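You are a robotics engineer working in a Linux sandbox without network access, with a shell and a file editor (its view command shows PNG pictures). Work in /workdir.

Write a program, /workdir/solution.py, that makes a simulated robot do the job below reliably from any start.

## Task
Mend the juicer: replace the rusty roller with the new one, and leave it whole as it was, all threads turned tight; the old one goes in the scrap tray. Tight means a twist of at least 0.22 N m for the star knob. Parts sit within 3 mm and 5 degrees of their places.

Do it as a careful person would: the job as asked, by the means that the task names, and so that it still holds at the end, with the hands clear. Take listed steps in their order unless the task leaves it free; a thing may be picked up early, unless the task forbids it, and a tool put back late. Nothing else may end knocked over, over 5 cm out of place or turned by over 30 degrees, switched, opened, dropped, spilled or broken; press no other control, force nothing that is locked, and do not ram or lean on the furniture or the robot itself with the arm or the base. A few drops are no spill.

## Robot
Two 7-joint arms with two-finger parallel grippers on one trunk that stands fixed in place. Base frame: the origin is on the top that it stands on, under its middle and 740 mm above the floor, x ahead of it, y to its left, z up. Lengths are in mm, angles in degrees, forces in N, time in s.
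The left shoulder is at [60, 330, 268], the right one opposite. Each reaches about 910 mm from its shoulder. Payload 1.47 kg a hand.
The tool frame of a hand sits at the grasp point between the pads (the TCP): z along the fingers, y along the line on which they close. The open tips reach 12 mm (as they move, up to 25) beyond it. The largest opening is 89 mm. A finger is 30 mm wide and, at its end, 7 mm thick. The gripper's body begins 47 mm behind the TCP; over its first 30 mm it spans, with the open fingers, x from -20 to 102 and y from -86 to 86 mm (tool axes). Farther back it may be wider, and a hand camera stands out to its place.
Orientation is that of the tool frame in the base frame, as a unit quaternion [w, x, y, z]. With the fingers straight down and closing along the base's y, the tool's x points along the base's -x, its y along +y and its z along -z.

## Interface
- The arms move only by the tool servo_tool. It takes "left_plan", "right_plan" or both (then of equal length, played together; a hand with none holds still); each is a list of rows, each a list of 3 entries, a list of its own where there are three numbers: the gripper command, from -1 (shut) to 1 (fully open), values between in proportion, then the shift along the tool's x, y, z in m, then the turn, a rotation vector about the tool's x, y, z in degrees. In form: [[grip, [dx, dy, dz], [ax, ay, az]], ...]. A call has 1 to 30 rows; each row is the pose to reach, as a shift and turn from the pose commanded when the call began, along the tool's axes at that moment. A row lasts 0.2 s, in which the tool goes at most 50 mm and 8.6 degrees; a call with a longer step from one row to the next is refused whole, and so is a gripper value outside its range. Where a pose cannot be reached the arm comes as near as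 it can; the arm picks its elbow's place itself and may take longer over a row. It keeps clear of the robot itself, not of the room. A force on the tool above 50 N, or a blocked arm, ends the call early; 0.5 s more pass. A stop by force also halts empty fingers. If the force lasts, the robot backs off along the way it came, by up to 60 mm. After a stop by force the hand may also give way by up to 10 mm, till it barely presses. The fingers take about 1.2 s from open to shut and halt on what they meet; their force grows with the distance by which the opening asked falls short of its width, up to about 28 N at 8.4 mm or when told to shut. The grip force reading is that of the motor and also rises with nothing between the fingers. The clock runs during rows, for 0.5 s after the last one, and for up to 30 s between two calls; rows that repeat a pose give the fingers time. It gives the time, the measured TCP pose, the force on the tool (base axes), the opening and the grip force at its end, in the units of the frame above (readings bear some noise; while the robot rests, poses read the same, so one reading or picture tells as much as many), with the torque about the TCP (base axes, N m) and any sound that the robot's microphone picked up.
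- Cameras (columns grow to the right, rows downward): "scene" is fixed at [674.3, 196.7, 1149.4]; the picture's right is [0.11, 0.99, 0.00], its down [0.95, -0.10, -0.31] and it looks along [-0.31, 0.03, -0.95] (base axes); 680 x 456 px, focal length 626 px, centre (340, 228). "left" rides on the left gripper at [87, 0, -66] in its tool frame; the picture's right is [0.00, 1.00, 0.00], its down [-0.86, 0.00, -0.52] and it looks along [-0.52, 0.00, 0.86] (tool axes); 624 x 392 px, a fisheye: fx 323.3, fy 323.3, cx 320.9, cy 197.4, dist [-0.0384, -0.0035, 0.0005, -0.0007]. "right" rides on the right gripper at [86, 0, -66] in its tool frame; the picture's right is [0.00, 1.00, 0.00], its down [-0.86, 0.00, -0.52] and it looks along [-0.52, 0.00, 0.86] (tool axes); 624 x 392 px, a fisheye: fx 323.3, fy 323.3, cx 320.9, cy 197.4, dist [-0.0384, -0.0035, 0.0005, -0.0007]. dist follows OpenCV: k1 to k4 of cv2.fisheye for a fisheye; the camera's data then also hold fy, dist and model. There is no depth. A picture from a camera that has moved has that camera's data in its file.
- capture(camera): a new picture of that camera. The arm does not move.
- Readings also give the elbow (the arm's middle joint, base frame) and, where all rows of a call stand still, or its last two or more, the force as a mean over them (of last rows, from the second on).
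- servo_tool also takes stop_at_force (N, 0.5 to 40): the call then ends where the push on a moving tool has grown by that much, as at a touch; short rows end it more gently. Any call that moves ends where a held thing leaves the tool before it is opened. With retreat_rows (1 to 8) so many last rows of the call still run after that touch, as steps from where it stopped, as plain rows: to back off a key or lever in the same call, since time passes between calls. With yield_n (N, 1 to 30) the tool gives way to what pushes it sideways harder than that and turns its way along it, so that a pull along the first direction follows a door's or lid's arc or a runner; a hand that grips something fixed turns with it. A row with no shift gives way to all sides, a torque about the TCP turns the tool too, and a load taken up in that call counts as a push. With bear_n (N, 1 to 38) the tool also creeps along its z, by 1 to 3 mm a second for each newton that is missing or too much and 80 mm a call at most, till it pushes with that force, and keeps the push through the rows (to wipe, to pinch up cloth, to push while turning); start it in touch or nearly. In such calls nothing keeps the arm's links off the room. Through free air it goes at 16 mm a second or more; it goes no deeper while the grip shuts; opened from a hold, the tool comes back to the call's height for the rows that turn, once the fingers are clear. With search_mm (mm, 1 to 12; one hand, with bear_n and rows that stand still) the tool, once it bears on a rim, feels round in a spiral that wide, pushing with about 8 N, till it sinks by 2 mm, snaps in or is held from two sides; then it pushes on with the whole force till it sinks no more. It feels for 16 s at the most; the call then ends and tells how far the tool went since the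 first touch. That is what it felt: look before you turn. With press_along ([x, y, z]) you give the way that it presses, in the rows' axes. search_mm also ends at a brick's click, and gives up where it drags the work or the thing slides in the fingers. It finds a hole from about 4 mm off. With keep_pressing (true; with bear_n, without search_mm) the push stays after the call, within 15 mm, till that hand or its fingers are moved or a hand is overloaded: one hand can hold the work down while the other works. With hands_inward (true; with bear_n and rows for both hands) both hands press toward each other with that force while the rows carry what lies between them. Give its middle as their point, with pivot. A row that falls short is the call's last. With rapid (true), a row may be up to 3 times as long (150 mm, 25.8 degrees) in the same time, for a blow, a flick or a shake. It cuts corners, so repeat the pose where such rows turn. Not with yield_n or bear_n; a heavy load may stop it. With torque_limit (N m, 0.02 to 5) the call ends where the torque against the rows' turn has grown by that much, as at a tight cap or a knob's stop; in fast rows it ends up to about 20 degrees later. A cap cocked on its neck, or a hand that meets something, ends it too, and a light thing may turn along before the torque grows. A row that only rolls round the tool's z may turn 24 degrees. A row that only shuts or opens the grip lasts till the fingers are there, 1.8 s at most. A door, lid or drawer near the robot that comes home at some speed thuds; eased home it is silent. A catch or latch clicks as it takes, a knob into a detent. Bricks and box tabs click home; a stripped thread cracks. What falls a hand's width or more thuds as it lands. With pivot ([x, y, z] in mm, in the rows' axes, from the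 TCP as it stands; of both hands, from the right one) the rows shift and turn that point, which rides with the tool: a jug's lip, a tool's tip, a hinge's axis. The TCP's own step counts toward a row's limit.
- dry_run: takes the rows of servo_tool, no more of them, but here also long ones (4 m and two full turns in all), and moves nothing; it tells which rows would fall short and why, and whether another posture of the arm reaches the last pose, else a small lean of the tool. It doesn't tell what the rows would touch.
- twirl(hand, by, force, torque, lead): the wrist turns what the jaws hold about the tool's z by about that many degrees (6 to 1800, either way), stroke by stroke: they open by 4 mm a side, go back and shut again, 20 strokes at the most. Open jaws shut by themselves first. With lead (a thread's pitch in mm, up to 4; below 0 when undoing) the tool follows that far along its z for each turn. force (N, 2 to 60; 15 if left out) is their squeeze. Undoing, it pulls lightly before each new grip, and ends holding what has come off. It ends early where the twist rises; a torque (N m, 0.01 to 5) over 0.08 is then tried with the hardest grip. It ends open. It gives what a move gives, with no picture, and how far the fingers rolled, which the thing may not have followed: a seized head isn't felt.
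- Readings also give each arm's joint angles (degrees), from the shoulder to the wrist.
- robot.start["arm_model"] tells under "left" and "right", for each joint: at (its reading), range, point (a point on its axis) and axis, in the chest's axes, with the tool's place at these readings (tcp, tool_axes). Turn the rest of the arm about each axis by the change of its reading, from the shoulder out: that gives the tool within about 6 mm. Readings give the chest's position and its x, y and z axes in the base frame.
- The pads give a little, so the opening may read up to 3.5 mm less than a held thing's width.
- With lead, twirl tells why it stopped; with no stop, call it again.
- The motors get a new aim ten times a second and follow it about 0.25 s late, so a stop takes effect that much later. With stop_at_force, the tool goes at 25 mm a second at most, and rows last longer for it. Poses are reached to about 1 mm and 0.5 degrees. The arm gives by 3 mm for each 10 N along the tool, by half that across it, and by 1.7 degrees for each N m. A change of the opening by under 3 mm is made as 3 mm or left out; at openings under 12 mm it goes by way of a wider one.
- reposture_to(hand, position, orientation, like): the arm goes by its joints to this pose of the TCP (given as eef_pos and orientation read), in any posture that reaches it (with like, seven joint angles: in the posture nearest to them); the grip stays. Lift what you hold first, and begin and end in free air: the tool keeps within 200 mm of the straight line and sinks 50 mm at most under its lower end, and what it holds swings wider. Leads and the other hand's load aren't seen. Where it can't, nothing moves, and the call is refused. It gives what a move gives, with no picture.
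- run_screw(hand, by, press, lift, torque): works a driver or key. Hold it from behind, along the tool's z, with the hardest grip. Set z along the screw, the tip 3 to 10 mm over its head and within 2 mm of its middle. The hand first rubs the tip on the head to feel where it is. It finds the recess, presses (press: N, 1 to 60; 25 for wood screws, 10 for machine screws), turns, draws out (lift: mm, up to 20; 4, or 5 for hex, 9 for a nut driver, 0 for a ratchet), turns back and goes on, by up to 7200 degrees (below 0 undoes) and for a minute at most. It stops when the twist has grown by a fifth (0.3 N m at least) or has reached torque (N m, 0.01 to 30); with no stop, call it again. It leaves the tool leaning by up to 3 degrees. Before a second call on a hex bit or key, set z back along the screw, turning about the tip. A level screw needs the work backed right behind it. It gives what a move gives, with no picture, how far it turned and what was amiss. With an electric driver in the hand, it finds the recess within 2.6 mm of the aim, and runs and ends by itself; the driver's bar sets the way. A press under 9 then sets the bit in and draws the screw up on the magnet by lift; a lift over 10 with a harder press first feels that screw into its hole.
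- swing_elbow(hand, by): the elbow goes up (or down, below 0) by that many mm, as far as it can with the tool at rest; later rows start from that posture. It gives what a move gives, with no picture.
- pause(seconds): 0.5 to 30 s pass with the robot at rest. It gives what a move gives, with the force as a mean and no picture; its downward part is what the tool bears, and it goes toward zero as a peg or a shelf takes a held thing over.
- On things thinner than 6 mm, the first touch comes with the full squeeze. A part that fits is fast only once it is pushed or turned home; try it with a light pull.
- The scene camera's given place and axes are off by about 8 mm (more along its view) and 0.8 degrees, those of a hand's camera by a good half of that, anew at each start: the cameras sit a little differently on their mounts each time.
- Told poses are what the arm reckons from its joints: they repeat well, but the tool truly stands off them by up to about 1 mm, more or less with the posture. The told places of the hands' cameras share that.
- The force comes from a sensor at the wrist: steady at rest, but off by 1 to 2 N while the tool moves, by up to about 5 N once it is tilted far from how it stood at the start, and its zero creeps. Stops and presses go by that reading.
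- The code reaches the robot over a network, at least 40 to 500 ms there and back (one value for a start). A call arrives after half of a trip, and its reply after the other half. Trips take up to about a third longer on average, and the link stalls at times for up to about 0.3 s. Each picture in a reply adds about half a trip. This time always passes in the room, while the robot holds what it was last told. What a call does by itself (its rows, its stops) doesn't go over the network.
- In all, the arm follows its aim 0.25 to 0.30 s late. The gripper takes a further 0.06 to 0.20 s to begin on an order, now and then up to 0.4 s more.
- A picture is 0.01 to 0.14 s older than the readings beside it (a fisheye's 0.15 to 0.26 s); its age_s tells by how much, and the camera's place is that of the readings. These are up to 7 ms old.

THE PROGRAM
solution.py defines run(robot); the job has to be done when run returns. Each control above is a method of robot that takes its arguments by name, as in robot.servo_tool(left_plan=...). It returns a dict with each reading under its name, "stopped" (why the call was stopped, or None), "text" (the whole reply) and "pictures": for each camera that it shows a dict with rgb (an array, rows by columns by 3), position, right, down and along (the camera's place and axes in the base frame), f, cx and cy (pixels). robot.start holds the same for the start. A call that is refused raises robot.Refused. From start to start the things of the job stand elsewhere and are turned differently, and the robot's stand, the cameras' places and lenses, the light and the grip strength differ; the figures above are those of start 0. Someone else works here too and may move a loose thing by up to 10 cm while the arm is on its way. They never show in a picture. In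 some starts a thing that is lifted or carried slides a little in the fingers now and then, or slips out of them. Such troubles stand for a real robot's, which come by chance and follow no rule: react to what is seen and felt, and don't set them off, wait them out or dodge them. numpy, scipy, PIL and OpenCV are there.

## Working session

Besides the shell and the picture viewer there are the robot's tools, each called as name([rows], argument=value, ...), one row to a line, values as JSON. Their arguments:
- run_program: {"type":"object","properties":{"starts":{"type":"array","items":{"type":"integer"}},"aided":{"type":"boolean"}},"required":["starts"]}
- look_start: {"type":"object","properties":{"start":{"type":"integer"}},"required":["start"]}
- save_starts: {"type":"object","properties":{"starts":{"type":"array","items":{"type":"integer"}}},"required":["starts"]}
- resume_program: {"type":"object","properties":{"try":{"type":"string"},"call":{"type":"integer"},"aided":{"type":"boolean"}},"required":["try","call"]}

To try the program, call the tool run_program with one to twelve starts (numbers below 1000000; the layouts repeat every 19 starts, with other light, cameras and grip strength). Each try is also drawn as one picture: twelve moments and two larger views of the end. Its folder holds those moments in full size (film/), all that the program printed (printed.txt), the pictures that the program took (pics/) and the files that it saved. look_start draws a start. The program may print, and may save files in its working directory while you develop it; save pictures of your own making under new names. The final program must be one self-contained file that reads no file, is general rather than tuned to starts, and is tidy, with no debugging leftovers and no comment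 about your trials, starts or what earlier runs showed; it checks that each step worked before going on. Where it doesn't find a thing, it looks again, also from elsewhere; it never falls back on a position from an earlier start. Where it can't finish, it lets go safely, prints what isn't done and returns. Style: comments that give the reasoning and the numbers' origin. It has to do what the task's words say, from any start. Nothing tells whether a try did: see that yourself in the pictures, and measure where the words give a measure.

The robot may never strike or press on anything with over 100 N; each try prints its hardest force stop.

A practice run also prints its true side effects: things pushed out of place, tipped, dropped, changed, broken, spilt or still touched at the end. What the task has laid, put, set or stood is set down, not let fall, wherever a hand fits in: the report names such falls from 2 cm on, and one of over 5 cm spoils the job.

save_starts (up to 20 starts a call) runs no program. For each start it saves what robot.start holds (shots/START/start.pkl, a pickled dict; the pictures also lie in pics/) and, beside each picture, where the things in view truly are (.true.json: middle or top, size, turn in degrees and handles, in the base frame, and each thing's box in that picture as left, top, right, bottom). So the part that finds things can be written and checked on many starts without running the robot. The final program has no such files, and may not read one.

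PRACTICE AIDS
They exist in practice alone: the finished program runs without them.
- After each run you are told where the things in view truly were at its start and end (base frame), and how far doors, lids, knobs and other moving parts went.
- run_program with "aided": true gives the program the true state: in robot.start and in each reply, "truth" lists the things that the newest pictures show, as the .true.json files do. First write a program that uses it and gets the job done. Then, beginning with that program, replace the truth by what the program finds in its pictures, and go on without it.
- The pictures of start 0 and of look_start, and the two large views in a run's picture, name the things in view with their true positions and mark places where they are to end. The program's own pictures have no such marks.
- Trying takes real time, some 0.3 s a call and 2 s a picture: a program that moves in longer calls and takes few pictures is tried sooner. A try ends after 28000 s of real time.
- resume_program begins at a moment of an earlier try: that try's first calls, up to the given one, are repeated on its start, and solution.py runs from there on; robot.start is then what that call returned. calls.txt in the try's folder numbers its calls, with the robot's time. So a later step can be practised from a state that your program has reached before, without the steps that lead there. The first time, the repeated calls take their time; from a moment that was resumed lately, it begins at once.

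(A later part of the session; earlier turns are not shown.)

```bash
cd /workdir && cat src/p_parts.py src/r_bench.py
```

```text
# ---------------------------------------------------------------------------
# The parts: how each is found, and how it may be gripped
# ---------------------------------------------------------------------------

class Part:
    """A thing with its pose on the bench or, while it is held, in the tool's frame."""

    colour, size, height = "", (), 0.0  # the patch that the search looks for
    sure = 0.3  # share of edges that a fit must find; a fit to bare bench gets under 0.2
    slack = (15, 15, 0, 0, 0, 10)
    foot = 0.0  # the z of its lowest point in its own frame

    def __init__(self, name, model, home=None):
        self.name, self.model = name, model
        self.home, self.pose, self.grip = home, home, None

    @property
    def in_place(self):
        if self.pose is None or self.home is None:
            return False
        return np.linalg.norm(self.pose.p - self.home.p) < 3 and abs(self.pose.R[2, 2]) > math.cos(math.radians(5))

    def looks(self, pose):
        """The model whose edges are fitted."""
        return self.model

    def guesses(self, views, area, scenery):
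        return search(views, self.colour, self.size, self.height, area, scenery)

    def fit(self, views, pose, scenery):
        return fit(views, self.looks(pose), pose, self.slack, scenery)


class Tray(Part):
    colour, size, height = "blue", (180, 110), 20.0


class Block(Part):
    colour, size, height = "rust", (60, 60), BLOCK_TOP
    sure = 0.45


class Leaflet(Part):
    colour, size, height = "grey", (420, 50), 20.0
    slack = (30, 30, 0, 0, 0, 6)

    def guesses(self, views, area, scenery):
        return [frame * upright((0, 0, 0), flip) for frame in super().guesses(views, area, scenery)[:2]
                for flip in (0, 180)]


class Knob(Part):
    colour, size, height = "black", (34,), 22.0
    slack, sure = (8, 8, 0, 0, 0, 15), 0.25
    width, opening, rise = 34.0, 48.0, 55.0

    def looks(self, pose):
        return STAR

    def fit(self, views, pose, scenery):
        """The star repeats every 60 degrees, and a fit draws it in from 15."""
        return max((Part.fit(self, views, pose * upright((0, 0, 0), yaw), scenery) for yaw in (0, 20, 40)),
                   key=lambda found: found[1])

    def grasps(self, arm):
        # The pads cover the head, and their tips stay 6 mm above the knob's foot.
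        return [stance(self.pose((0, 0, 30)), heading) for heading in arm.headings(self.pose.p)]


class Plate(Part):
    colour, size, height = "green", (200, 99), 8.0
    sure = 0.45
    width, opening, rise = 13.0, 36.0, 55.0

    def looks(self, pose):
        return PLATE + PLATE_MARKS

    def guesses(self, views, area, scenery):
        return [frame * upright((0, 0, 0), flip) * Frame((0, -HANDLE_Y, 0))
                for frame in super().guesses(views, area, scenery)[:1] for flip in (0, 180)]

    def grasps(self, arm):
        # The pads cover the handle's bar, and their tips pass 4 mm above the rollers' pins.
        sides = sorted((0, 180), key=lambda side: abs(wrap(self.home.yaw + side - arm.outward(self.home.p))))
        return [stance(self.pose((0, HANDLE_Y, 49)), self.pose.yaw + side) for side in sides]


class Roller(Part):
    """Both of its ends are alike, so its frame's z is kept pointing upward."""

    foot, width, rusty = -62.0, 44.0, False

    @property
    def standing(self):
        return self.pose.R[2, 2] > 0.98

    @property
    def opening(self):
        return 56.0 if self.in_place else 72.0

    @property
    def rise(self):
        return 80.0 if self.standing else 65.0

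    def looks(self, pose):
        """Polished steel mirrors the bench, darkly, save where it faces the ceiling."""
        if self.rusty:
            return roller("rust", "rust")
        return roller("mirror", "steel" if pose.R[2, 2] > 0.9 else "mirror")

    def guesses(self, views, area, scenery):
        """Standing on a pin, lying, or leaning on something with one end."""
        colour = "rust" if self.rusty else "grey"
        poses = [frame.shifted(62 * UP) for frame in search(views, colour, (44,), 101, area, scenery, 2)]
        for frame in search(views, colour, (78, 44), 32, area, scenery, 2):
            poses.append(pointing(frame.p + 22 * UP, frame.R[:, 0]))
            poses += [pointing(frame.p + 40 * UP, side * frame.R[:, 0] + 0.7 * UP) for side in (-1, 1)]
        return poses

    def fit(self, views, pose, scenery):
        if pose.R[2, 2] > 0.98:
            slack = (10, 10, 1, 0, 0, 0)
        else:
            leaning = pose.R[2, 2] > 0.05
            slack = (10 * leaning, 10, 10, 12, 12 * leaning, 0)
        pose, share = fit(views, self.looks(pose), pose, slack, scenery)
        axis = pose.R[:, 2] * math.copysign(1, pose.R[2, 2])
        lowest = pose.p[2] - max(62 * axis[2], 39 * axis[2] + 22 * math.hypot(*axis[:2]))
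        return pointing(pose.p, axis), share * (lowest > -6)

    def grasps(self, arm):
        """Always across the body, with the jaws level, the least leaning first."""
        middle, axis = self.pose.p, self.pose.R[:, 2]
        if self.in_place:
            # Between its two neighbours the fingers fit only when they close along the ring of rollers.
            headings = sorted((self.home.yaw, self.home.yaw + 180), key=lambda h: abs(wrap(h - arm.outward(middle))))
            return [stance(middle + 33 * UP, heading) for heading in headings]
        if self.standing:
            poses = [(middle + 21 * UP, heading, tilt) for tilt in (0, -12, 12, -24, 24, -36)
                     for heading in arm.headings(middle)]
        else:
            poses = [(middle + along * axis, bearing(axis) + side, tilt)
                     for tilt in (50, 60, 40, 25, -35, -25, -12, 0, 12) for side in (0, 180) for along in (0,)]
        # The pads' middle is 12 mm beyond the TCP; their corners must stay 4 mm off the bench.
        grasps = []
        for point, heading, tilt in poses:
            point = hand_pose(point, heading, tilt)((0, 0, -12))
            lean = math.radians(abs(tilt))
            point[2] = max(point[2], 4 + 24 * math.cos(lean) + 15 * math.sin(lean))
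            grasps.append(stance(point, heading, tilt))
        return grasps


# ---------------------------------------------------------------------------
# The bench: what stands where
# ---------------------------------------------------------------------------

class Bench:
    """Finds the things, keeps track of them, and takes the pictures for it."""

    def __init__(self, robot):
        self.robot, self.mount = robot, Frame()
        self.arms = [Arm(robot, hand) for hand in ("left", "right")]
        self.arm, self.idle = self.arms
        self.juicer, self.held, self.views = None, None, []
        self.knobs = [Knob("star knob", KNOB) for _ in STUDS]
        self.plate = Plate("cheek plate", PLATE)
        self.rollers = [Roller("roller", roller()) for _ in BUSHES]
        self.old, self.new = None, Roller("new roller", roller())
        self.tray, self.leaflet = Tray("scrap tray", TRAY), Leaflet("leaflet", LEAFLET)
        self.block = Block("block", BLOCK)

    def solids(self, *without, seen=False):
        """All that is known to stand there; if seen, as a camera sees it."""
        solids = MAST + self.idle.solids() + (self.arm.column() if seen else [])
        if self.juicer is None:
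            # Till the juicer is found, nothing on the bench is taken to be over 270 mm high.
            return solids + [box((0, 1000), (-1000, 1000), (0, 270), "unsure")]
        solids += placed(ROOM + ([] if self.juicer in without else BED + FITTINGS), self.juicer)
        for part in [*self.knobs, self.plate, *self.rollers, self.new, self.tray, self.leaflet, self.block]:
            if part.pose is not None and part not in without:
                solids += placed(part.looks(part.pose) if seen and part is self.plate else part.model, part.pose)
        return solids

    def look(self):
        arm = self.arm
        picture = self.robot.capture(camera=arm.hand)["pictures"][arm.hand]
        load = [Solid(solid.frame, solid.half + 2, solid.is_round, "hand") for solid in arm.load]
        return View(picture, self.mount, placed(finger_solids(arm.opening) + load, arm.pose))

    def look_down_on(self, point, heights, turns, count):
        """Up to count views of a point, from these heights and turns off the wrist's mid-range."""
        arm, views, used = self.arm, [], set()
        outward = arm.outward(point)
        # An upright hand can't come nearer than 200 mm to its shoulder's axis.
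        reach = np.linalg.norm((point - arm.foot)[:2])
        point = point * (1, 1, 0) + max(0, 215 - reach) * level(outward)
        for height, by in itertools.product(heights, turns):
            goal = stance(point + 25 * level(outward + by) + height * UP, outward + by)
            if len(views) < count and by not in used and arm.travel(goal, self.solids()):
                used.add(by)
                views.append(self.look())
        return views

    def area(self, point=None, within=170):
        """The bench, or the part of it round a point."""
        if point is None:
            return self.juicer, (-560, 560), BENCH[1]
        return Frame(point * (1, 1, 0)), (-within, within), (-within, within)

    def locate(self, part, views, area=None):
        """Fits the part where it was last seen, and wherever else these views suggest."""
        scenery = self.solids(part, seen=True)
        guesses = [] if part.pose is None else [part.pose]
        if not part.in_place:
            guesses += part.guesses(views, area or self.area(part.pose and part.pose.p), scenery)
        fits = [part.fit(views, guess, scenery) for guess in guesses]
        pose, share = max(fits, key=lambda found: found[1], default=(None, 0))
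        dbg("locate", part.name, len(views), [round(float(f[1]), 2) for f in fits], pose and (self.juicer.local(pose.p), self.juicer.R.T @ pose.R[:, 2], round(wrap(pose.yaw - self.juicer.yaw), 1)), part.pose and pose and np.linalg.norm(part.pose.p - pose.p).round(1))
        if share >= part.sure:
            part.pose = pose
        return share >= part.sure

    def seek(self, part, last=None):
        """Looks for a part from ever new places, nearest to where it was last known first."""
        last = self.juicer.p if last is None else last
        spots = [self.juicer((x, y, 0)) for x in range(-360, 361, 180) for y in (-200, 0, 200)]
        spots = [last] + sorted(spots, key=lambda spot: np.linalg.norm(spot - last))
        part.pose, views = None, []
        for spot in spots:
            fresh = self.look_down_on(spot, (300, 350), (-40, 40, 0), 2 if spot is last else 1)
            views = (views + fresh)[-3:]
            if fresh and self.locate(part, views, self.area()):
                return
        raise Trouble(f"the {part.name} was not found")

    def spot_juicer(self, views):
        """The juicer's place to a few cm, by its green plate; its handle and label tell the front."""
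        model = BED + FITTINGS + placed(PLATE + PLATE_MARKS, Frame(PLATE_SEAT * UP))
        model += [solid for x, y in STUDS for solid in placed(KNOB, Frame((x, y, KNOB_SEAT)))]
        model += [solid for x, y in BUSHES for solid in placed(roller(), Frame((x, y, ROLLER_SEAT)))]
        bench = [box((-2000, 2000), (-2000, 2000), (-40, 0), "wood")]
        for frame in search(views, "green", (200, 99), KNOB_SEAT, (Frame(), (0, 900), (-800, 800)), []):
            ways = []
            for flip in (0, 180):
                guess = frame * upright((0, 0, 0), flip) * Frame((0, -HANDLE_Y, 0))
                ways.append([fit([view], model, guess, (30, 30, 0, 0, 0, 10), bench, (16, 12, 8, 5, 3, 2))
                             for view in views])
            fits = max(ways, key=lambda fits: sum(share for _, share in fits))
            # The hands' cameras are told more truly than the scene's, which comes first.
            pose, share = max(fits[1:] + [(fits[0][0], fits[0][1] * 0.6)], key=lambda found: found[1])
            if share > 0.28:
                return pose
        return None

    def find_juicer(self):
        pictures = self.robot.start["pictures"]
        views = [View(pictures["scene"])]
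        views += [View(pictures[arm.hand], None, placed(finger_solids(arm.opening), arm.pose)) for arm in self.arms]
        lookouts = itertools.product((0, 40, -40, 75, -75), (self.arms, self.arms[::-1]))
        while (pose := self.spot_juicer(views)) is None:
            angle, (self.arm, self.idle) = next(lookouts, (None, self.arms))
            if angle is None:
                raise Trouble("the juicer was not found")
            if self.arm.travel(stance(self.arm.foot + 330 * level(angle) + 400 * UP, angle), self.solids()):
                views = [View(self.robot.capture(camera="scene")["pictures"]["scene"]), self.look()]
        self.arm, self.idle = sorted(self.arms, key=lambda arm: np.linalg.norm(arm.foot - pose.p))
        self.settle(pose)

    def settle(self, pose):
        """Sets the juicer's pose, and with it those of the parts in it."""
        self.juicer = pose
        homes = [upright((x, y, KNOB_SEAT)) for x, y in STUDS] + [Frame(PLATE_SEAT * UP)]
        middle = np.mean(BUSHES, 0)
        homes += [upright((x, y, ROLLER_SEAT), bearing((x, y) - middle)) for x, y in BUSHES]
        for part, home in zip([*self.knobs, self.plate, *self.rollers], homes):
            part.home = part.pose = pose * home

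    def park_idle(self):
        """Folds the other arm away, toward the robot's middle, where no furniture is."""
        self.arm, self.idle = self.idle, self.arm
        arm, inward = self.arm, -np.sign(self.arm.foot[1])
        spots = [stance(arm.foot + reach * level(inward * angle) + 330 * UP, inward * (angle - 30))
                 for reach in (200, 240, 280, 330) for angle in range(-15, 61, 15)]
        spots.sort(key=lambda spot: -np.linalg.norm(spot[:2] - self.juicer.p[:2]))
        obstacles, arm.jaws = self.solids(), 0.0
        for spot in spots:
            if arm.gaps([spot], obstacles)[0] > 45 and arm.travel(spot, obstacles):
                break
        self.arm, self.idle = self.idle, self.arm

    def survey(self):
        """Views from all round fix the juicer, the camera's seat on its mount and all else."""
        self.find_juicer()
        for arm in self.arms:
            arm.raise_elbow()
        self.park_idle()
        arm, juicer = self.arm, self.juicer
        outward = arm.outward(juicer.p)
        # 300 mm up, the fingers clear the leaflet, whose place isn't known yet.
        goals = [stance(juicer.p + 50 * level(outward + by) + 300 * UP, outward + by) for by in (-110, -35, 35, 110)]
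        goals = goals[::-1] if wrap(arm.at[3] - outward) > 0 else goals
        goals += [stance(juicer.p + 30 * level(juicer.yaw + side) + 230 * UP, juicer.yaw + side) for side in (0, 180)]
        goals += [stance(point, arm.outward(point)) for point in juicer([(-200, 0, 300), (200, 0, 300)])]
        self.views = [self.look() for goal in goals if arm.travel(goal, self.solids())]
        inside = [*self.knobs, self.plate, *self.rollers]
        model = BED + FITTINGS + [solid for part in inside for solid in placed(
            self.plate.looks(part.pose) if part is self.plate else part.model, juicer.inverse() * part.pose)]
        pose, share = fit(self.views, model, juicer, (20, 20, 0, 0, 0, 3), self.solids(juicer, *inside, seen=True),
                          (24, 16, 12, 8, 5, 3, 2, 2), calibrate=True)
        if len(self.views) < 4 or share < 0.4:
            raise Trouble("the juicer could not be measured")
        self.mount = self.views[0].told.inverse() * self.views[0].camera
        self.settle(pose)
        dbg("juicer", pose.p, pose.yaw, share, len(self.views), self.mount.p, turn_vector(self.mount.R), "coarse off", pose.local(juicer.p))
        self.old = max(self.rollers, key=self.rustiness)
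        self.old.name, self.old.rusty, self.new.home = "rusty roller", True, self.old.home
        dbg("rust", [round(self.rustiness(r), 2) for r in self.rollers])
        for part in (self.leaflet, self.tray, self.block, self.new):
            if not self.locate(part, self.views, self.area()) and part is not self.block:
                self.seek(part)

    def rustiness(self, part):
        """How red the roller's upper pin is, where the survey's views show it."""
        point, reds = part.pose((0, 0, 60)), []
        for view in self.views:
            pixel = view.project(point)[None]
            if view.holds(pixel)[0] and view.cast(pixel, self.solids())[1][0] > np.linalg.norm(point - view.camera.p) - 9:
                reds.append(sample(view.tones, pixel[None])[0, 0, 0])
        return float(np.median(reds)) if reds else 0.0

    def bare(self, points, views):
        """For each point on the bench, whether the views show plain wood there."""
        scenery, wood, other = self.solids(seen=True), 0, 0
        for view in views:
            pixels = view.project(points)
            shown = view.holds(pixels) & (view.cast(pixels, scenery)[0] == "wood")
            strange = sum(likeness(view, colour) for colour in ("grey", "green", "blue", "rust"))
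            strange = sample(strange.astype(np.float32), pixels[None])[0] > 0.5
            wood, other = wood + (shown & ~strange), other + (shown & strange)
        return wood > other
```

```bash
cd /workdir && cat src/f_vision.py dev/rec.py dev/tr.sh dev/logs.py dev/vt.py build.py
```

```text
# ---------------------------------------------------------------------------
# Seeing: a coarse search by colour, then a fit of the model's edges
# ---------------------------------------------------------------------------

# Typical colours, read from pictures. Only their differences across an edge
# are used, in logarithms, where brightness and colour cast cancel.
PAINTS = {"wood": (175, 142, 105), "green": (64, 104, 76), "black": (48, 46, 48),
          "brass": (150, 120, 40), "paper": (190, 185, 168), "brown": (115, 78, 62),
          "blue": (35, 72, 115), "steel": (150, 148, 145), "mirror": (125, 106, 81),
          "rust": (98, 58, 45), "hole": (30, 22, 16)}


def tones(rgb):
    """Two measures of hue, and brightness, which shadows and glare make less telling."""
    r, g, b = np.moveaxis(np.log(np.asarray(rgb, np.float32) + 12), -1, 0)
    return np.stack([r - g, b - g, 0.12 * (r + g + b)], -1)


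def sample(image, pixels):
    grid = np.asarray(pixels, np.float32)
    return cv2.remap(image, grid[..., 0], grid[..., 1], cv2.INTER_LINEAR)


class View:
    """A picture, its camera, and the fingers that stand in it."""

    def __init__(self, picture, mount=None, fingers=()):
        self.rgb = picture["rgb"].astype(np.float32)
        self.tones = tones(cv2.GaussianBlur(self.rgb, (0, 0), 0.7))
        axes = np.column_stack([picture["right"], picture["down"], picture["along"]])
        self.told = Frame(picture["position"], Rotation.from_matrix(axes).as_matrix())
        self.camera = self.told * (mount or Frame())
        self.focal = np.array([picture["f"], picture.get("fy") or picture["f"]], float)
        self.centre = np.array([picture["cx"], picture["cy"]], float)
        self.size = np.array(self.rgb.shape[1::-1])
        self.fingers = list(fingers)
        # The lens as a table from the angle off its axis to the distance from the centre.
        self.angles = np.linspace(0, 1.45, 600)
        if picture.get("model") == "fisheye":
            self.radii = self.angles * np.polyval([*picture["dist"][::-1], 1], self.angles ** 2)
        else:
            self.radii = np.tan(self.angles)

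    def project(self, points, camera=None):
        q = (camera or self.camera).local(points)
        off = np.hypot(q[..., 0], q[..., 1]) + 1e-9
        radius = np.interp(np.arctan2(off, q[..., 2]), self.angles, self.radii)
        return self.centre + self.focal * q[..., :2] * (radius / off)[..., None]

    def rays(self, pixels):
        xy = (pixels - self.centre) / self.focal
        radius = np.linalg.norm(xy, axis=-1, keepdims=True) + 1e-9
        angle = np.interp(radius, self.radii, self.angles)
        return np.concatenate([xy / radius * np.sin(angle), np.cos(angle)], -1) @ self.camera.R.T

    def holds(self, pixels, border=3):
        """Inside the picture, and inside the fisheye's black corners."""
        inside = ((pixels > border) & (pixels < self.size - 1 - border)).all(-1)
        return inside & (np.linalg.norm((pixels - self.centre) / self.focal, axis=-1) < 0.97)

    def cast(self, pixels, solids):
        """For each pixel, the paint of the nearest solid and its distance."""
        rays, solids = self.rays(pixels), list(solids) + self.fingers
        depths = np.array([np.full(len(rays), 1e5)] + [solid.depth(self.camera.p, rays) for solid in solids])
        return np.array(["none"] + [solid.paint for solid in solids])[depths.argmin(0)], depths.min(0)


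def edges(solid, eye, spacing):
    """Points on a solid's edges and outline as seen from the eye, with their directions."""
    lines, (a, b, c) = [], solid.half
    points, ways = [], []
    if solid.is_round:
        angles = np.linspace(0, 2 * np.pi, max(12, int(2 * np.pi * a / spacing)), endpoint=False)
        ring = np.column_stack([np.cos(angles), np.sin(angles), 0 * angles])
        for z in (c, -c) if c > 0.5 else (c,):
            points.append(a * ring + z * UP)
            ways.append(np.cross(UP, ring))
        x, y, _ = solid.frame.local(eye)
        if math.hypot(x, y) > a:
            spread = math.degrees(math.acos(a / math.hypot(x, y)))
            lines = [(a * level(bearing((x, y)) + side * spread), 2) for side in (-1, 1)]
    else:
        for axis, signs in itertools.product(range(3), itertools.product((-1, 1), repeat=2)):
            middle = np.insert(signs, axis, 0) * solid.half
            if c > 0.5 or middle[2] > 0:
                lines.append((middle, axis))
    for middle, axis in lines:
        count = int(2 * solid.half[axis] / spacing)
        along = (np.arange(count) + 0.5) / max(count, 1) * 2 - 1
        points.append(middle + np.outer(along * solid.half[axis], np.eye(3)[axis]))
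        ways.append(np.tile(np.eye(3)[axis], (count, 1)))
    return solid.frame(np.vstack(points)), np.vstack(ways) @ solid.frame.R.T


def expected_edges(view, solids, scenery):
    """The edge points that should show: places, pixels, normals and the step in tone."""
    eye = view.camera.p
    apart = np.linalg.norm(solids[0].frame.p - eye) / view.focal[0]
    found = [edges(solid, eye, apart * max(3.5, solid.half.max() / 18)) for solid in solids]
    points, ways = (np.vstack(part) for part in zip(*found))
    pixels = view.project(points)
    normals = (view.project(points + 0.2 * ways) - pixels)[:, ::-1] * (1, -1)
    normals /= np.linalg.norm(normals, axis=1, keepdims=True) + 1e-12
    inside = view.holds(pixels)
    points, pixels, normals = points[inside], pixels[inside], normals[inside]
    paints, depths = view.cast(np.vstack([pixels - 1.3 * normals, pixels + 1.3 * normals]), solids + scenery)
    paints, depths = paints.reshape(2, -1), depths.reshape(2, -1)
    # One side of a true edge lies at the point's own distance; at a grazing outline, nearly.
    keep = (np.abs(depths - np.linalg.norm(points - eye, axis=1)) < 3 + 9 * apart).any(0)
    keep &= np.isin(paints, list(PAINTS)).all(0) & (paints[0] != paints[1])
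    colours = np.array([[PAINTS[paint] for paint in side[keep]] for side in paints], float).reshape(2, -1, 3)
    return points[keep], pixels[keep], normals[keep], np.diff(tones(colours), axis=0)[0]


def seek_edges(view, pixels, normals, steps, reach):
    """How far along its normal each edge really lies, and whether it was found."""
    offsets = np.arange(-reach - 2.5, reach + 2.51, 0.5)
    lines = pixels[:, None] + offsets[:, None] * normals[:, None]
    size = np.linalg.norm(steps, axis=1)
    profile = np.einsum("nkc,nc->nk", sample(view.tones, lines), steps / size[:, None])
    rise = profile[:, 7:-3] - profile[:, 3:-7]
    best = (rise * (1 - 0.5 * (offsets[5:-5] / reach) ** 2)).argmax(1)
    rows = np.arange(len(best))
    found = rise[rows, best] > np.clip(0.2 * size, 0.035, 0.08)
    # Logarithms shift a blurred edge toward its dark side, so it is centred on plain colours.
    colours = sample(view.rgb, lines)[rows[:, None], best[:, None] + np.arange(11)]
    change = np.einsum("nkc,nc->nk", np.diff(colours, axis=1), colours[:, 8] - colours[:, 2])
    weights = np.maximum(change, 0) ** 2 + 1e-6
    return offsets[best + 5] + weights @ np.linspace(-2.25, 2.25, 10) / weights.sum(1), found


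def fit(views, model, pose, slack, scenery, reaches=(12, 8, 5, 3, 2), calibrate=False):
    """Moves the model till its edges lie on those in the views.

    slack tells how far the pose may be off, along and about its own axes. With
    calibrate, the camera's seat on its mount is fitted too. Gives the pose and
    the share of the expected edges that are there.
    """
    # A hand camera sits about 5 mm and half a degree off its told place.
    slack = np.concatenate([slack, np.repeat((5.0, 0.5), 3) * calibrate])
    free, total, share = np.flatnonzero(slack), np.zeros(12), 0.0
    for reach in reaches:
        matches, expected = [], 0
        for view in views:
            points, pixels, normals, steps = expected_edges(view, placed(model, pose), scenery)
            if len(points):
                shifts, found = seek_edges(view, pixels, normals, steps, reach)
                goals = pixels + shifts[:, None] * normals
                matches.append((view, pose.local(points[found]), goals[found], normals[found]))
                expected += len(points)
        if sum(len(match[1]) for match in matches) < 15:
            return pose, 0.0

        def misses(change):
            thing = pose.nudged(change[:6])
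            return np.concatenate([((view.project(thing(points), view.camera.nudged(change[6:])) - goals)
                                    * normals).sum(1) for view, points, goals, normals in matches])

        errors, change = misses(np.zeros(12)), np.zeros(12)
        slopes = np.column_stack([(misses(0.05 * np.eye(12)[i]) - errors) / 0.05 for i in free])
        # Neighbouring points err alike, hence the heavy weight of the slack.
        stiffness = 4 / slack[free] ** 2
        for scale in np.geomspace(reach, max(0.2 * reach, 0.6), 6):
            weights = 1 / (1 + ((errors + slopes @ change[free]) / scale) ** 2) ** 2
            change[free] = -np.linalg.solve(slopes.T @ (slopes * weights[:, None]) + np.diag(stiffness),
                                            slopes.T @ (weights * errors) + stiffness * total[free])
        share = (np.abs(misses(change)) < 1.2).sum() / expected
        pose, total = pose.nudged(change[:6]), total + change
        for view in views:
            view.camera = view.camera.nudged(change[6:])
    return pose, share


def ramp(values, low, high):
    return np.clip((values - low) / (high - low), 0, 1)


def likeness(view, colour):
    """How much each pixel has this colour, from 0 to 1, judged against the bench's wood."""
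    red, blue, light = np.moveaxis(view.tones, -1, 0)
    wooden = (red > 0.08) & (blue < -0.15) & (light > 1.5)
    wood = np.median(view.tones[wooden], 0) if wooden.sum() > 2000 else tones(PAINTS["wood"])
    red, blue, light = np.moveaxis(view.tones - wood + tones(PAINTS["wood"]), -1, 0)
    dark = tones(PAINTS["wood"])[2] - light
    if colour == "green":
        return ramp(-red, 0.1, 0.25) * ramp(-blue, 0.05, 0.15)
    if colour == "blue":
        return ramp(blue - red, 0.15, 0.3) * ramp(blue, 0.05, 0.15)
    if colour == "black":
        return ramp(dark, 0.1, 0.2) * ramp(np.hypot(red, blue), 0.2, 0.12)
    if colour == "rust":
        return ramp(red, 0.24, 0.32) * ramp(dark, 0.03, 0.1)
    return ramp(red - blue, 0.33, 0.2) * ramp(red, -0.25, -0.1)


def search(views, colour, size, height, area, scenery, count=3):
    """The likeliest upright frames for a patch of this colour and size at this height.

    area is a frame and the spans of x and y in it. Pixels that show known things don't count.
    """
    frame, xs, ys = area
    cell = max(3.0, min(size) / 16)
    grid = np.stack(np.meshgrid(np.arange(*xs, cell), np.arange(*ys, cell), height), -1)[:, :, 0]
    places = frame(grid)
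    total, weight = np.zeros((2,) + grid.shape[:2], np.float32)
    for view in views:
        coarse = np.stack(np.meshgrid(*(np.arange(0.0, n + 2, 3) for n in view.size)), -1)
        paints = view.cast(coarse.reshape(-1, 2), scenery)[0].reshape(coarse.shape[:2])
        bare = (paints == "wood") | (paints == "none") & (not scenery)
        pixels = view.project(places)
        # Near and steep views tell the most.
        sight = view.camera.p - places
        worth = (sight[..., 2] / np.linalg.norm(sight, axis=-1)) ** 2 * view.holds(pixels)
        worth *= sample(cv2.erode(bare.astype(np.float32), np.ones((3, 3))), pixels / 3)
        total += worth * sample(likeness(view, colour).astype(np.float32), pixels)
        weight += worth
    # What no view shows doesn't count for the patch, and counts half against its rim.
    within, around = total / (weight + 0.03), (total + 0.015) / (weight + 0.03)
    span = np.arange(-int(max(size) * 0.75 / cell) - 4, int(max(size) * 0.75 / cell) + 5) * cell
    offsets = np.stack(np.meshgrid(span, span, 0.0), -1)[:, :, 0]
    yaws = np.arange(0, 180, 1200 / max(size)) if len(size) == 2 else [0.0]
    scores = []
    for yaw in yaws:
        patch = Solid(upright((0, 0, 0), yaw), (size[0] / 2, size[-1] / 2, 1e3), len(size) == 1, colour)
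        outside = patch.distance(offsets)
        inner, rim = outside < 0, (outside > cell) & (outside < 4 * cell)
        scores.append(cv2.filter2D(within, -1, inner / inner.sum())
                      - 0.7 * cv2.filter2D(around, -1, rim / rim.sum()))
    best, turns, frames = np.max(scores, 0), np.argmax(scores, 0), []
    while len(frames) < count and best.max() > 0.12:
        peak = np.unravel_index(best.argmax(), best.shape)
        frames.append(upright(places[peak] * (1, 1, 0), frame.yaw + yaws[turns[peak]]))
        best[np.linalg.norm(grid - grid[peak], axis=-1) < 0.6 * min(size)] = 0
    return frames


# ---- development recorder (not part of the final program) ----
import pickle as _pickle, time as _time, traceback as _tb
np.set_printoptions(precision=2, suppress=True, linewidth=170)
_LOG=open('trace.txt','w')
def dbg(*a): print(*a,file=_LOG,flush=True)
class Recorder:
    def __init__(s, robot):
        s._r=robot; s.start=robot.start; s.Refused=robot.Refused; s.n=0; s.f=open('log.pkl','wb'); s.truth=robot.start.get('truth')
        s.tag=''; s.t=0; s._dump('start',{},robot.start)
    def _dump(s,name,k,rep):
        rep=dict(rep); 
        if rep.get('pictures'):
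            rep['pictures']={c:{**{a:b for a,b in p.items() if a!='rgb'},'png':cv2.imencode('.png',p['rgb'])[1].tobytes()} for c,p in rep['pictures'].items()}
        _pickle.dump((name,k,rep,getattr(s,'tag','')),s.f); s.f.flush()
    def __getattr__(s,name):
        fn=getattr(s._r,name)
        def call(**k):
            s.n+=1
            rep=fn(**k)
            if rep.get('truth'): s.truth=rep['truth']
            s._dump(name,k,rep)
            st=[f.name for f in _tb.extract_stack()[:-1] if f.name not in('call','play','run','<module>','_run','main','_run_code','_run_module_as_main')][-4:]
            h='left' if 'left_plan' in k or k.get('hand')=='left' else 'right'
            if h+'_eef_pos' in rep and name!='dry_run':
                s.t=rep['t']
                w,x,y,z=rep[h+'_orientation']; P=Frame(rep[h+'_eef_pos'],Rotation.from_quat([x,y,z,w]).as_matrix())
                o={a:b for a,b in k.items() if not a.endswith('_plan') and a!='hand'}
                dbg(f"  #{s.n} t={rep['t']:.1f} {'/'.join(st)} {h[0]} n={len(k.get(h+'_plan',[]))} {o or ''} p={P.p} h={heading_of(P):.1f} ti={tilt_of(P):.1f} F={np.array(rep.get(h+'_mean force',rep[h+'_ft_force']))} T={np.array(rep[h+'_wrist_torque'])} op={rep[h+'_opening']} gf={rep[h+'_grasp_force']} q={np.round(rep[h+'_joint angles']).astype(int)}"+(f" STOP {rep['stopped'][:45]}" if rep['stopped'] else '')+(' SHORT' if 'out of reach' in rep['text'] else '')+''.join(' SOUND '+l for l in rep['text'].split('\n') if 'sound' in l.lower() or 'heard' in l.lower()))
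            elif name=='dry_run':
                if 'fall short' in rep['text']: dbg(f"  #{s.n} dry {rep['text'][:260]!r}")
            else: dbg(f"  #{s.n} {name} {k} {'/'.join(st)}")
            return rep
        return call
def dbg_held(robot,arm,part):
    if not robot.start.get('truth'): return
    mid={'star knob':(0,0,14),'cheek plate':(0,6.5,22)}.get(part.name,(0,0,0)); est=arm.pose(part.grip(mid))
    T=[t for t in robot.truth if 'centre' in t]
    t=min(T,key=lambda t:np.linalg.norm(t['centre']-est))
    dbg('   truth in tool',arm.pose.local(t['centre']),'tilt',t['tilt'],'est',part.grip(mid),'axis',part.grip.R[:,2])
def dbg_after(job):
    try:
        job.held,job.arm.load=None,[]
        job.robot.pause(seconds=3); job.arm.feel(raised(job.arm.at,60),10,0); job.robot.tag='after'
        job.look(); job.look_down_on(job.arm.pose.p,(300,),(0,40,-40),2); job.robot.capture(camera='scene')
        if job.robot.start.get('truth'):
            for t in job.robot.truth:
                if 'centre' in t: dbg('   end',t['name'],job.juicer.local(t['centre']).round(),t['tilt'])
    except Trouble as e: dbg('after',e)
#!/bin/bash
# tr.sh RUN [pattern to keep]: condensed trace
cut -c1-${W:-250} /workdir/runs/$1/trace.txt | grep -v 'survey/\|capture\|unscrew/grip\|unscrew/move\|unscrew/roll' | sed -e 's/ q=\[[^]]*\]//' -e "s/mend\///" -e "s/{'stop_at_force': \([0-9.]*\)}/f\1/" -e 's/array//g' -e 's/stopped in row \([0-9]*\) ([a-z]* hand)/\1/' | tr -s ' '
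import pickle,cv2,numpy as np,sys,glob
def load(d):
    out=[]; f=open(glob.glob(f'/workdir/runs/{d}/log.pkl')[0],'rb')
    while True:
        try: e=pickle.load(f)
        except (EOFError,pickle.UnpicklingError): break
        for p in (e[2].get('pictures') or {}).values():
            p['rgb']=cv2.imdecode(np.frombuffer(p.pop('png'),np.uint8),1)
        out.append(e)
    return out
def shots(d):
    """(call number, tag, camera, picture, last readings, truth)"""
    L=load(d); last=L[0][2]; out=[]
    for n,(name,k,rep,tag) in enumerate(L):
        if 'left_eef_pos' in rep and name!='dry_run': last=rep
        if name=='capture': out.append((n,tag,k['camera'],rep['pictures'][k['camera']],last,rep.get('truth')))
    return L[0][2],out
def sheet(ims,out,cols=3,k=1.0):
    r=[]
    for t,im in ims:
        im=cv2.resize(im[:,:,::-1].copy(),(int(624*k),int(392*k)),interpolation=cv2.INTER_CUBIC if k>1 else cv2.INTER_AREA)
        cv2.putText(im,t,(8,20),0,0.6,(0,255,255),2); r.append(im)
    while len(r)%cols: r.append(np.zeros_like(r[0]))
    cv2.imwrite(out,np.vstack([np.hstack(r[i:i+cols]) for i in range(0,len(r),cols)]))
if __name__=='__main__':
    d=sys.argv[1]; sel=sys.argv[4:]
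    _,S=shots(d)
    if len(sel)==1 and '-' in sel[0]: a,b=map(int,sel[0].split('-')); sel=[str(i) for i in range(a,b+1)]
    sheet([(f'{n} {tag}',p['rgb']) for n,tag,c,p,_,_ in S if not sel or str(n) in sel or tag in sel],'/workdir/tmp/a.png',int(sys.argv[2]),float(sys.argv[3]))
import sys; sys.path[:0]=['/workdir','/workdir/dev','/workdir/tmp']
import glob,time
exec(''.join(open(p).read() for p in sorted(glob.glob('/workdir/src/*.py'))))
from logs import *
np.set_printoptions(precision=2,suppress=True,linewidth=170)
def toolof(r,h):
    w,x,y,z=r[h+'_orientation']; return Frame(r[h+'_eef_pos'],Rotation.from_quat([x,y,z,w]).as_matrix())
def mkview(s,mount=None):
    n,tag,c,p,r,t=s
    v=View(p,mount,placed(finger_solids(r[c+'_opening']),toolof(r,c)) if c!='scene' else ()); v.n=n; v.tag=tag; v.truth=t
    if c!='scene': v.tool=toolof(r,c)
    return v
def trueJ(T):
    pl=[x for x in T if x['name']=='green cheek plate'][0]
    return upright(np.array(pl['centre'])-turn(UP,pl['yaw'])@[0,6.4,145],pl['yaw'])
def draw(v,solids,scenery,k=3,allp=False,reach=3,crop=None):
    im=cv2.resize(v.rgb.astype('u1'),None,fx=k,fy=k,interpolation=cv2.INTER_CUBIC)
    f=lambda p:tuple(int(x) for x in np.round((p+0.5)*k-0.5))
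    if allp:
        for s in solids:
            for p in v.project(edges(s,v.camera.p,2.0)[0]): cv2.circle(im,f(p),1,(255,0,255),-1)
        return im
    pts,px,n,st=expected_edges(v,solids,scenery)
    if len(pts):
        sh,ok=seek_edges(v,px,n,st,reach)
        for p,nn,s,o in zip(px,n,sh,ok):
            cv2.circle(im,f(p),1,(0,255,255) if o and abs(s)<1.2 else (255,0,0),-1)
    if crop and len(pts):
        lo=np.maximum(px.min(0)-crop,0)*k; hi=(px.max(0)+crop)*k; im=im[int(lo[1]):int(hi[1]),int(lo[0]):int(hi[0])]
    return im
def tile(ims,out='/workdir/tmp/a.png',cols=2,size=None):
    H=size[1] if size else max(i.shape[0] for i in ims); W=size[0] if size else max(i.shape[1] for i in ims); r=[]
    for i in ims:
        if size:
            k=min(W/i.shape[1],H/i.shape[0]); i=cv2.resize(i,(int(i.shape[1]*k),int(i.shape[0]*k)),interpolation=cv2.INTER_AREA)
        z=np.zeros((H,W,3),'u1'); z[:i.shape[0],:i.shape[1]]=i; r.append(z)
    while len(r)%cols: r.append(r[0]*0)
    cv2.imwrite(out,np.vstack([np.hstack(r[i:i+cols]) for i in range(0,len(r),cols)])[:,:,::-1])
RUNS=['011_start0','011_start1','011_start2','011_start3','010_start5','010_start7','011_start8','011_start9','011_start13','011_start14','011_start17','011_start18']
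import re
def calib(d):
    l=[x for x in open(f'/workdir/runs/{d}/trace.txt') if x.startswith('juicer')][0]
    n=[float(x) for x in re.findall(r'-?\d+\.?\d*(?:e-?\d+)?',l)]
    return upright(n[:3],n[3]),Frame(n[6:9],Rotation.from_rotvec(n[9:12],degrees=True).as_matrix())
import sys,glob,re
src=''.join(open(p).read() for p in sorted(glob.glob('/workdir/src/*.py')))
if 'final' in sys.argv:
    src=''.join(l for l in src.splitlines(True) if not l.lstrip().startswith('dbg(') and '# DEV' not in l)
else:
    src+=''.join(open(p).read() for p in ['/workdir/dev/rec.py']+sys.argv[1:])
open('/workdir/solution.py','w').write(src)
```

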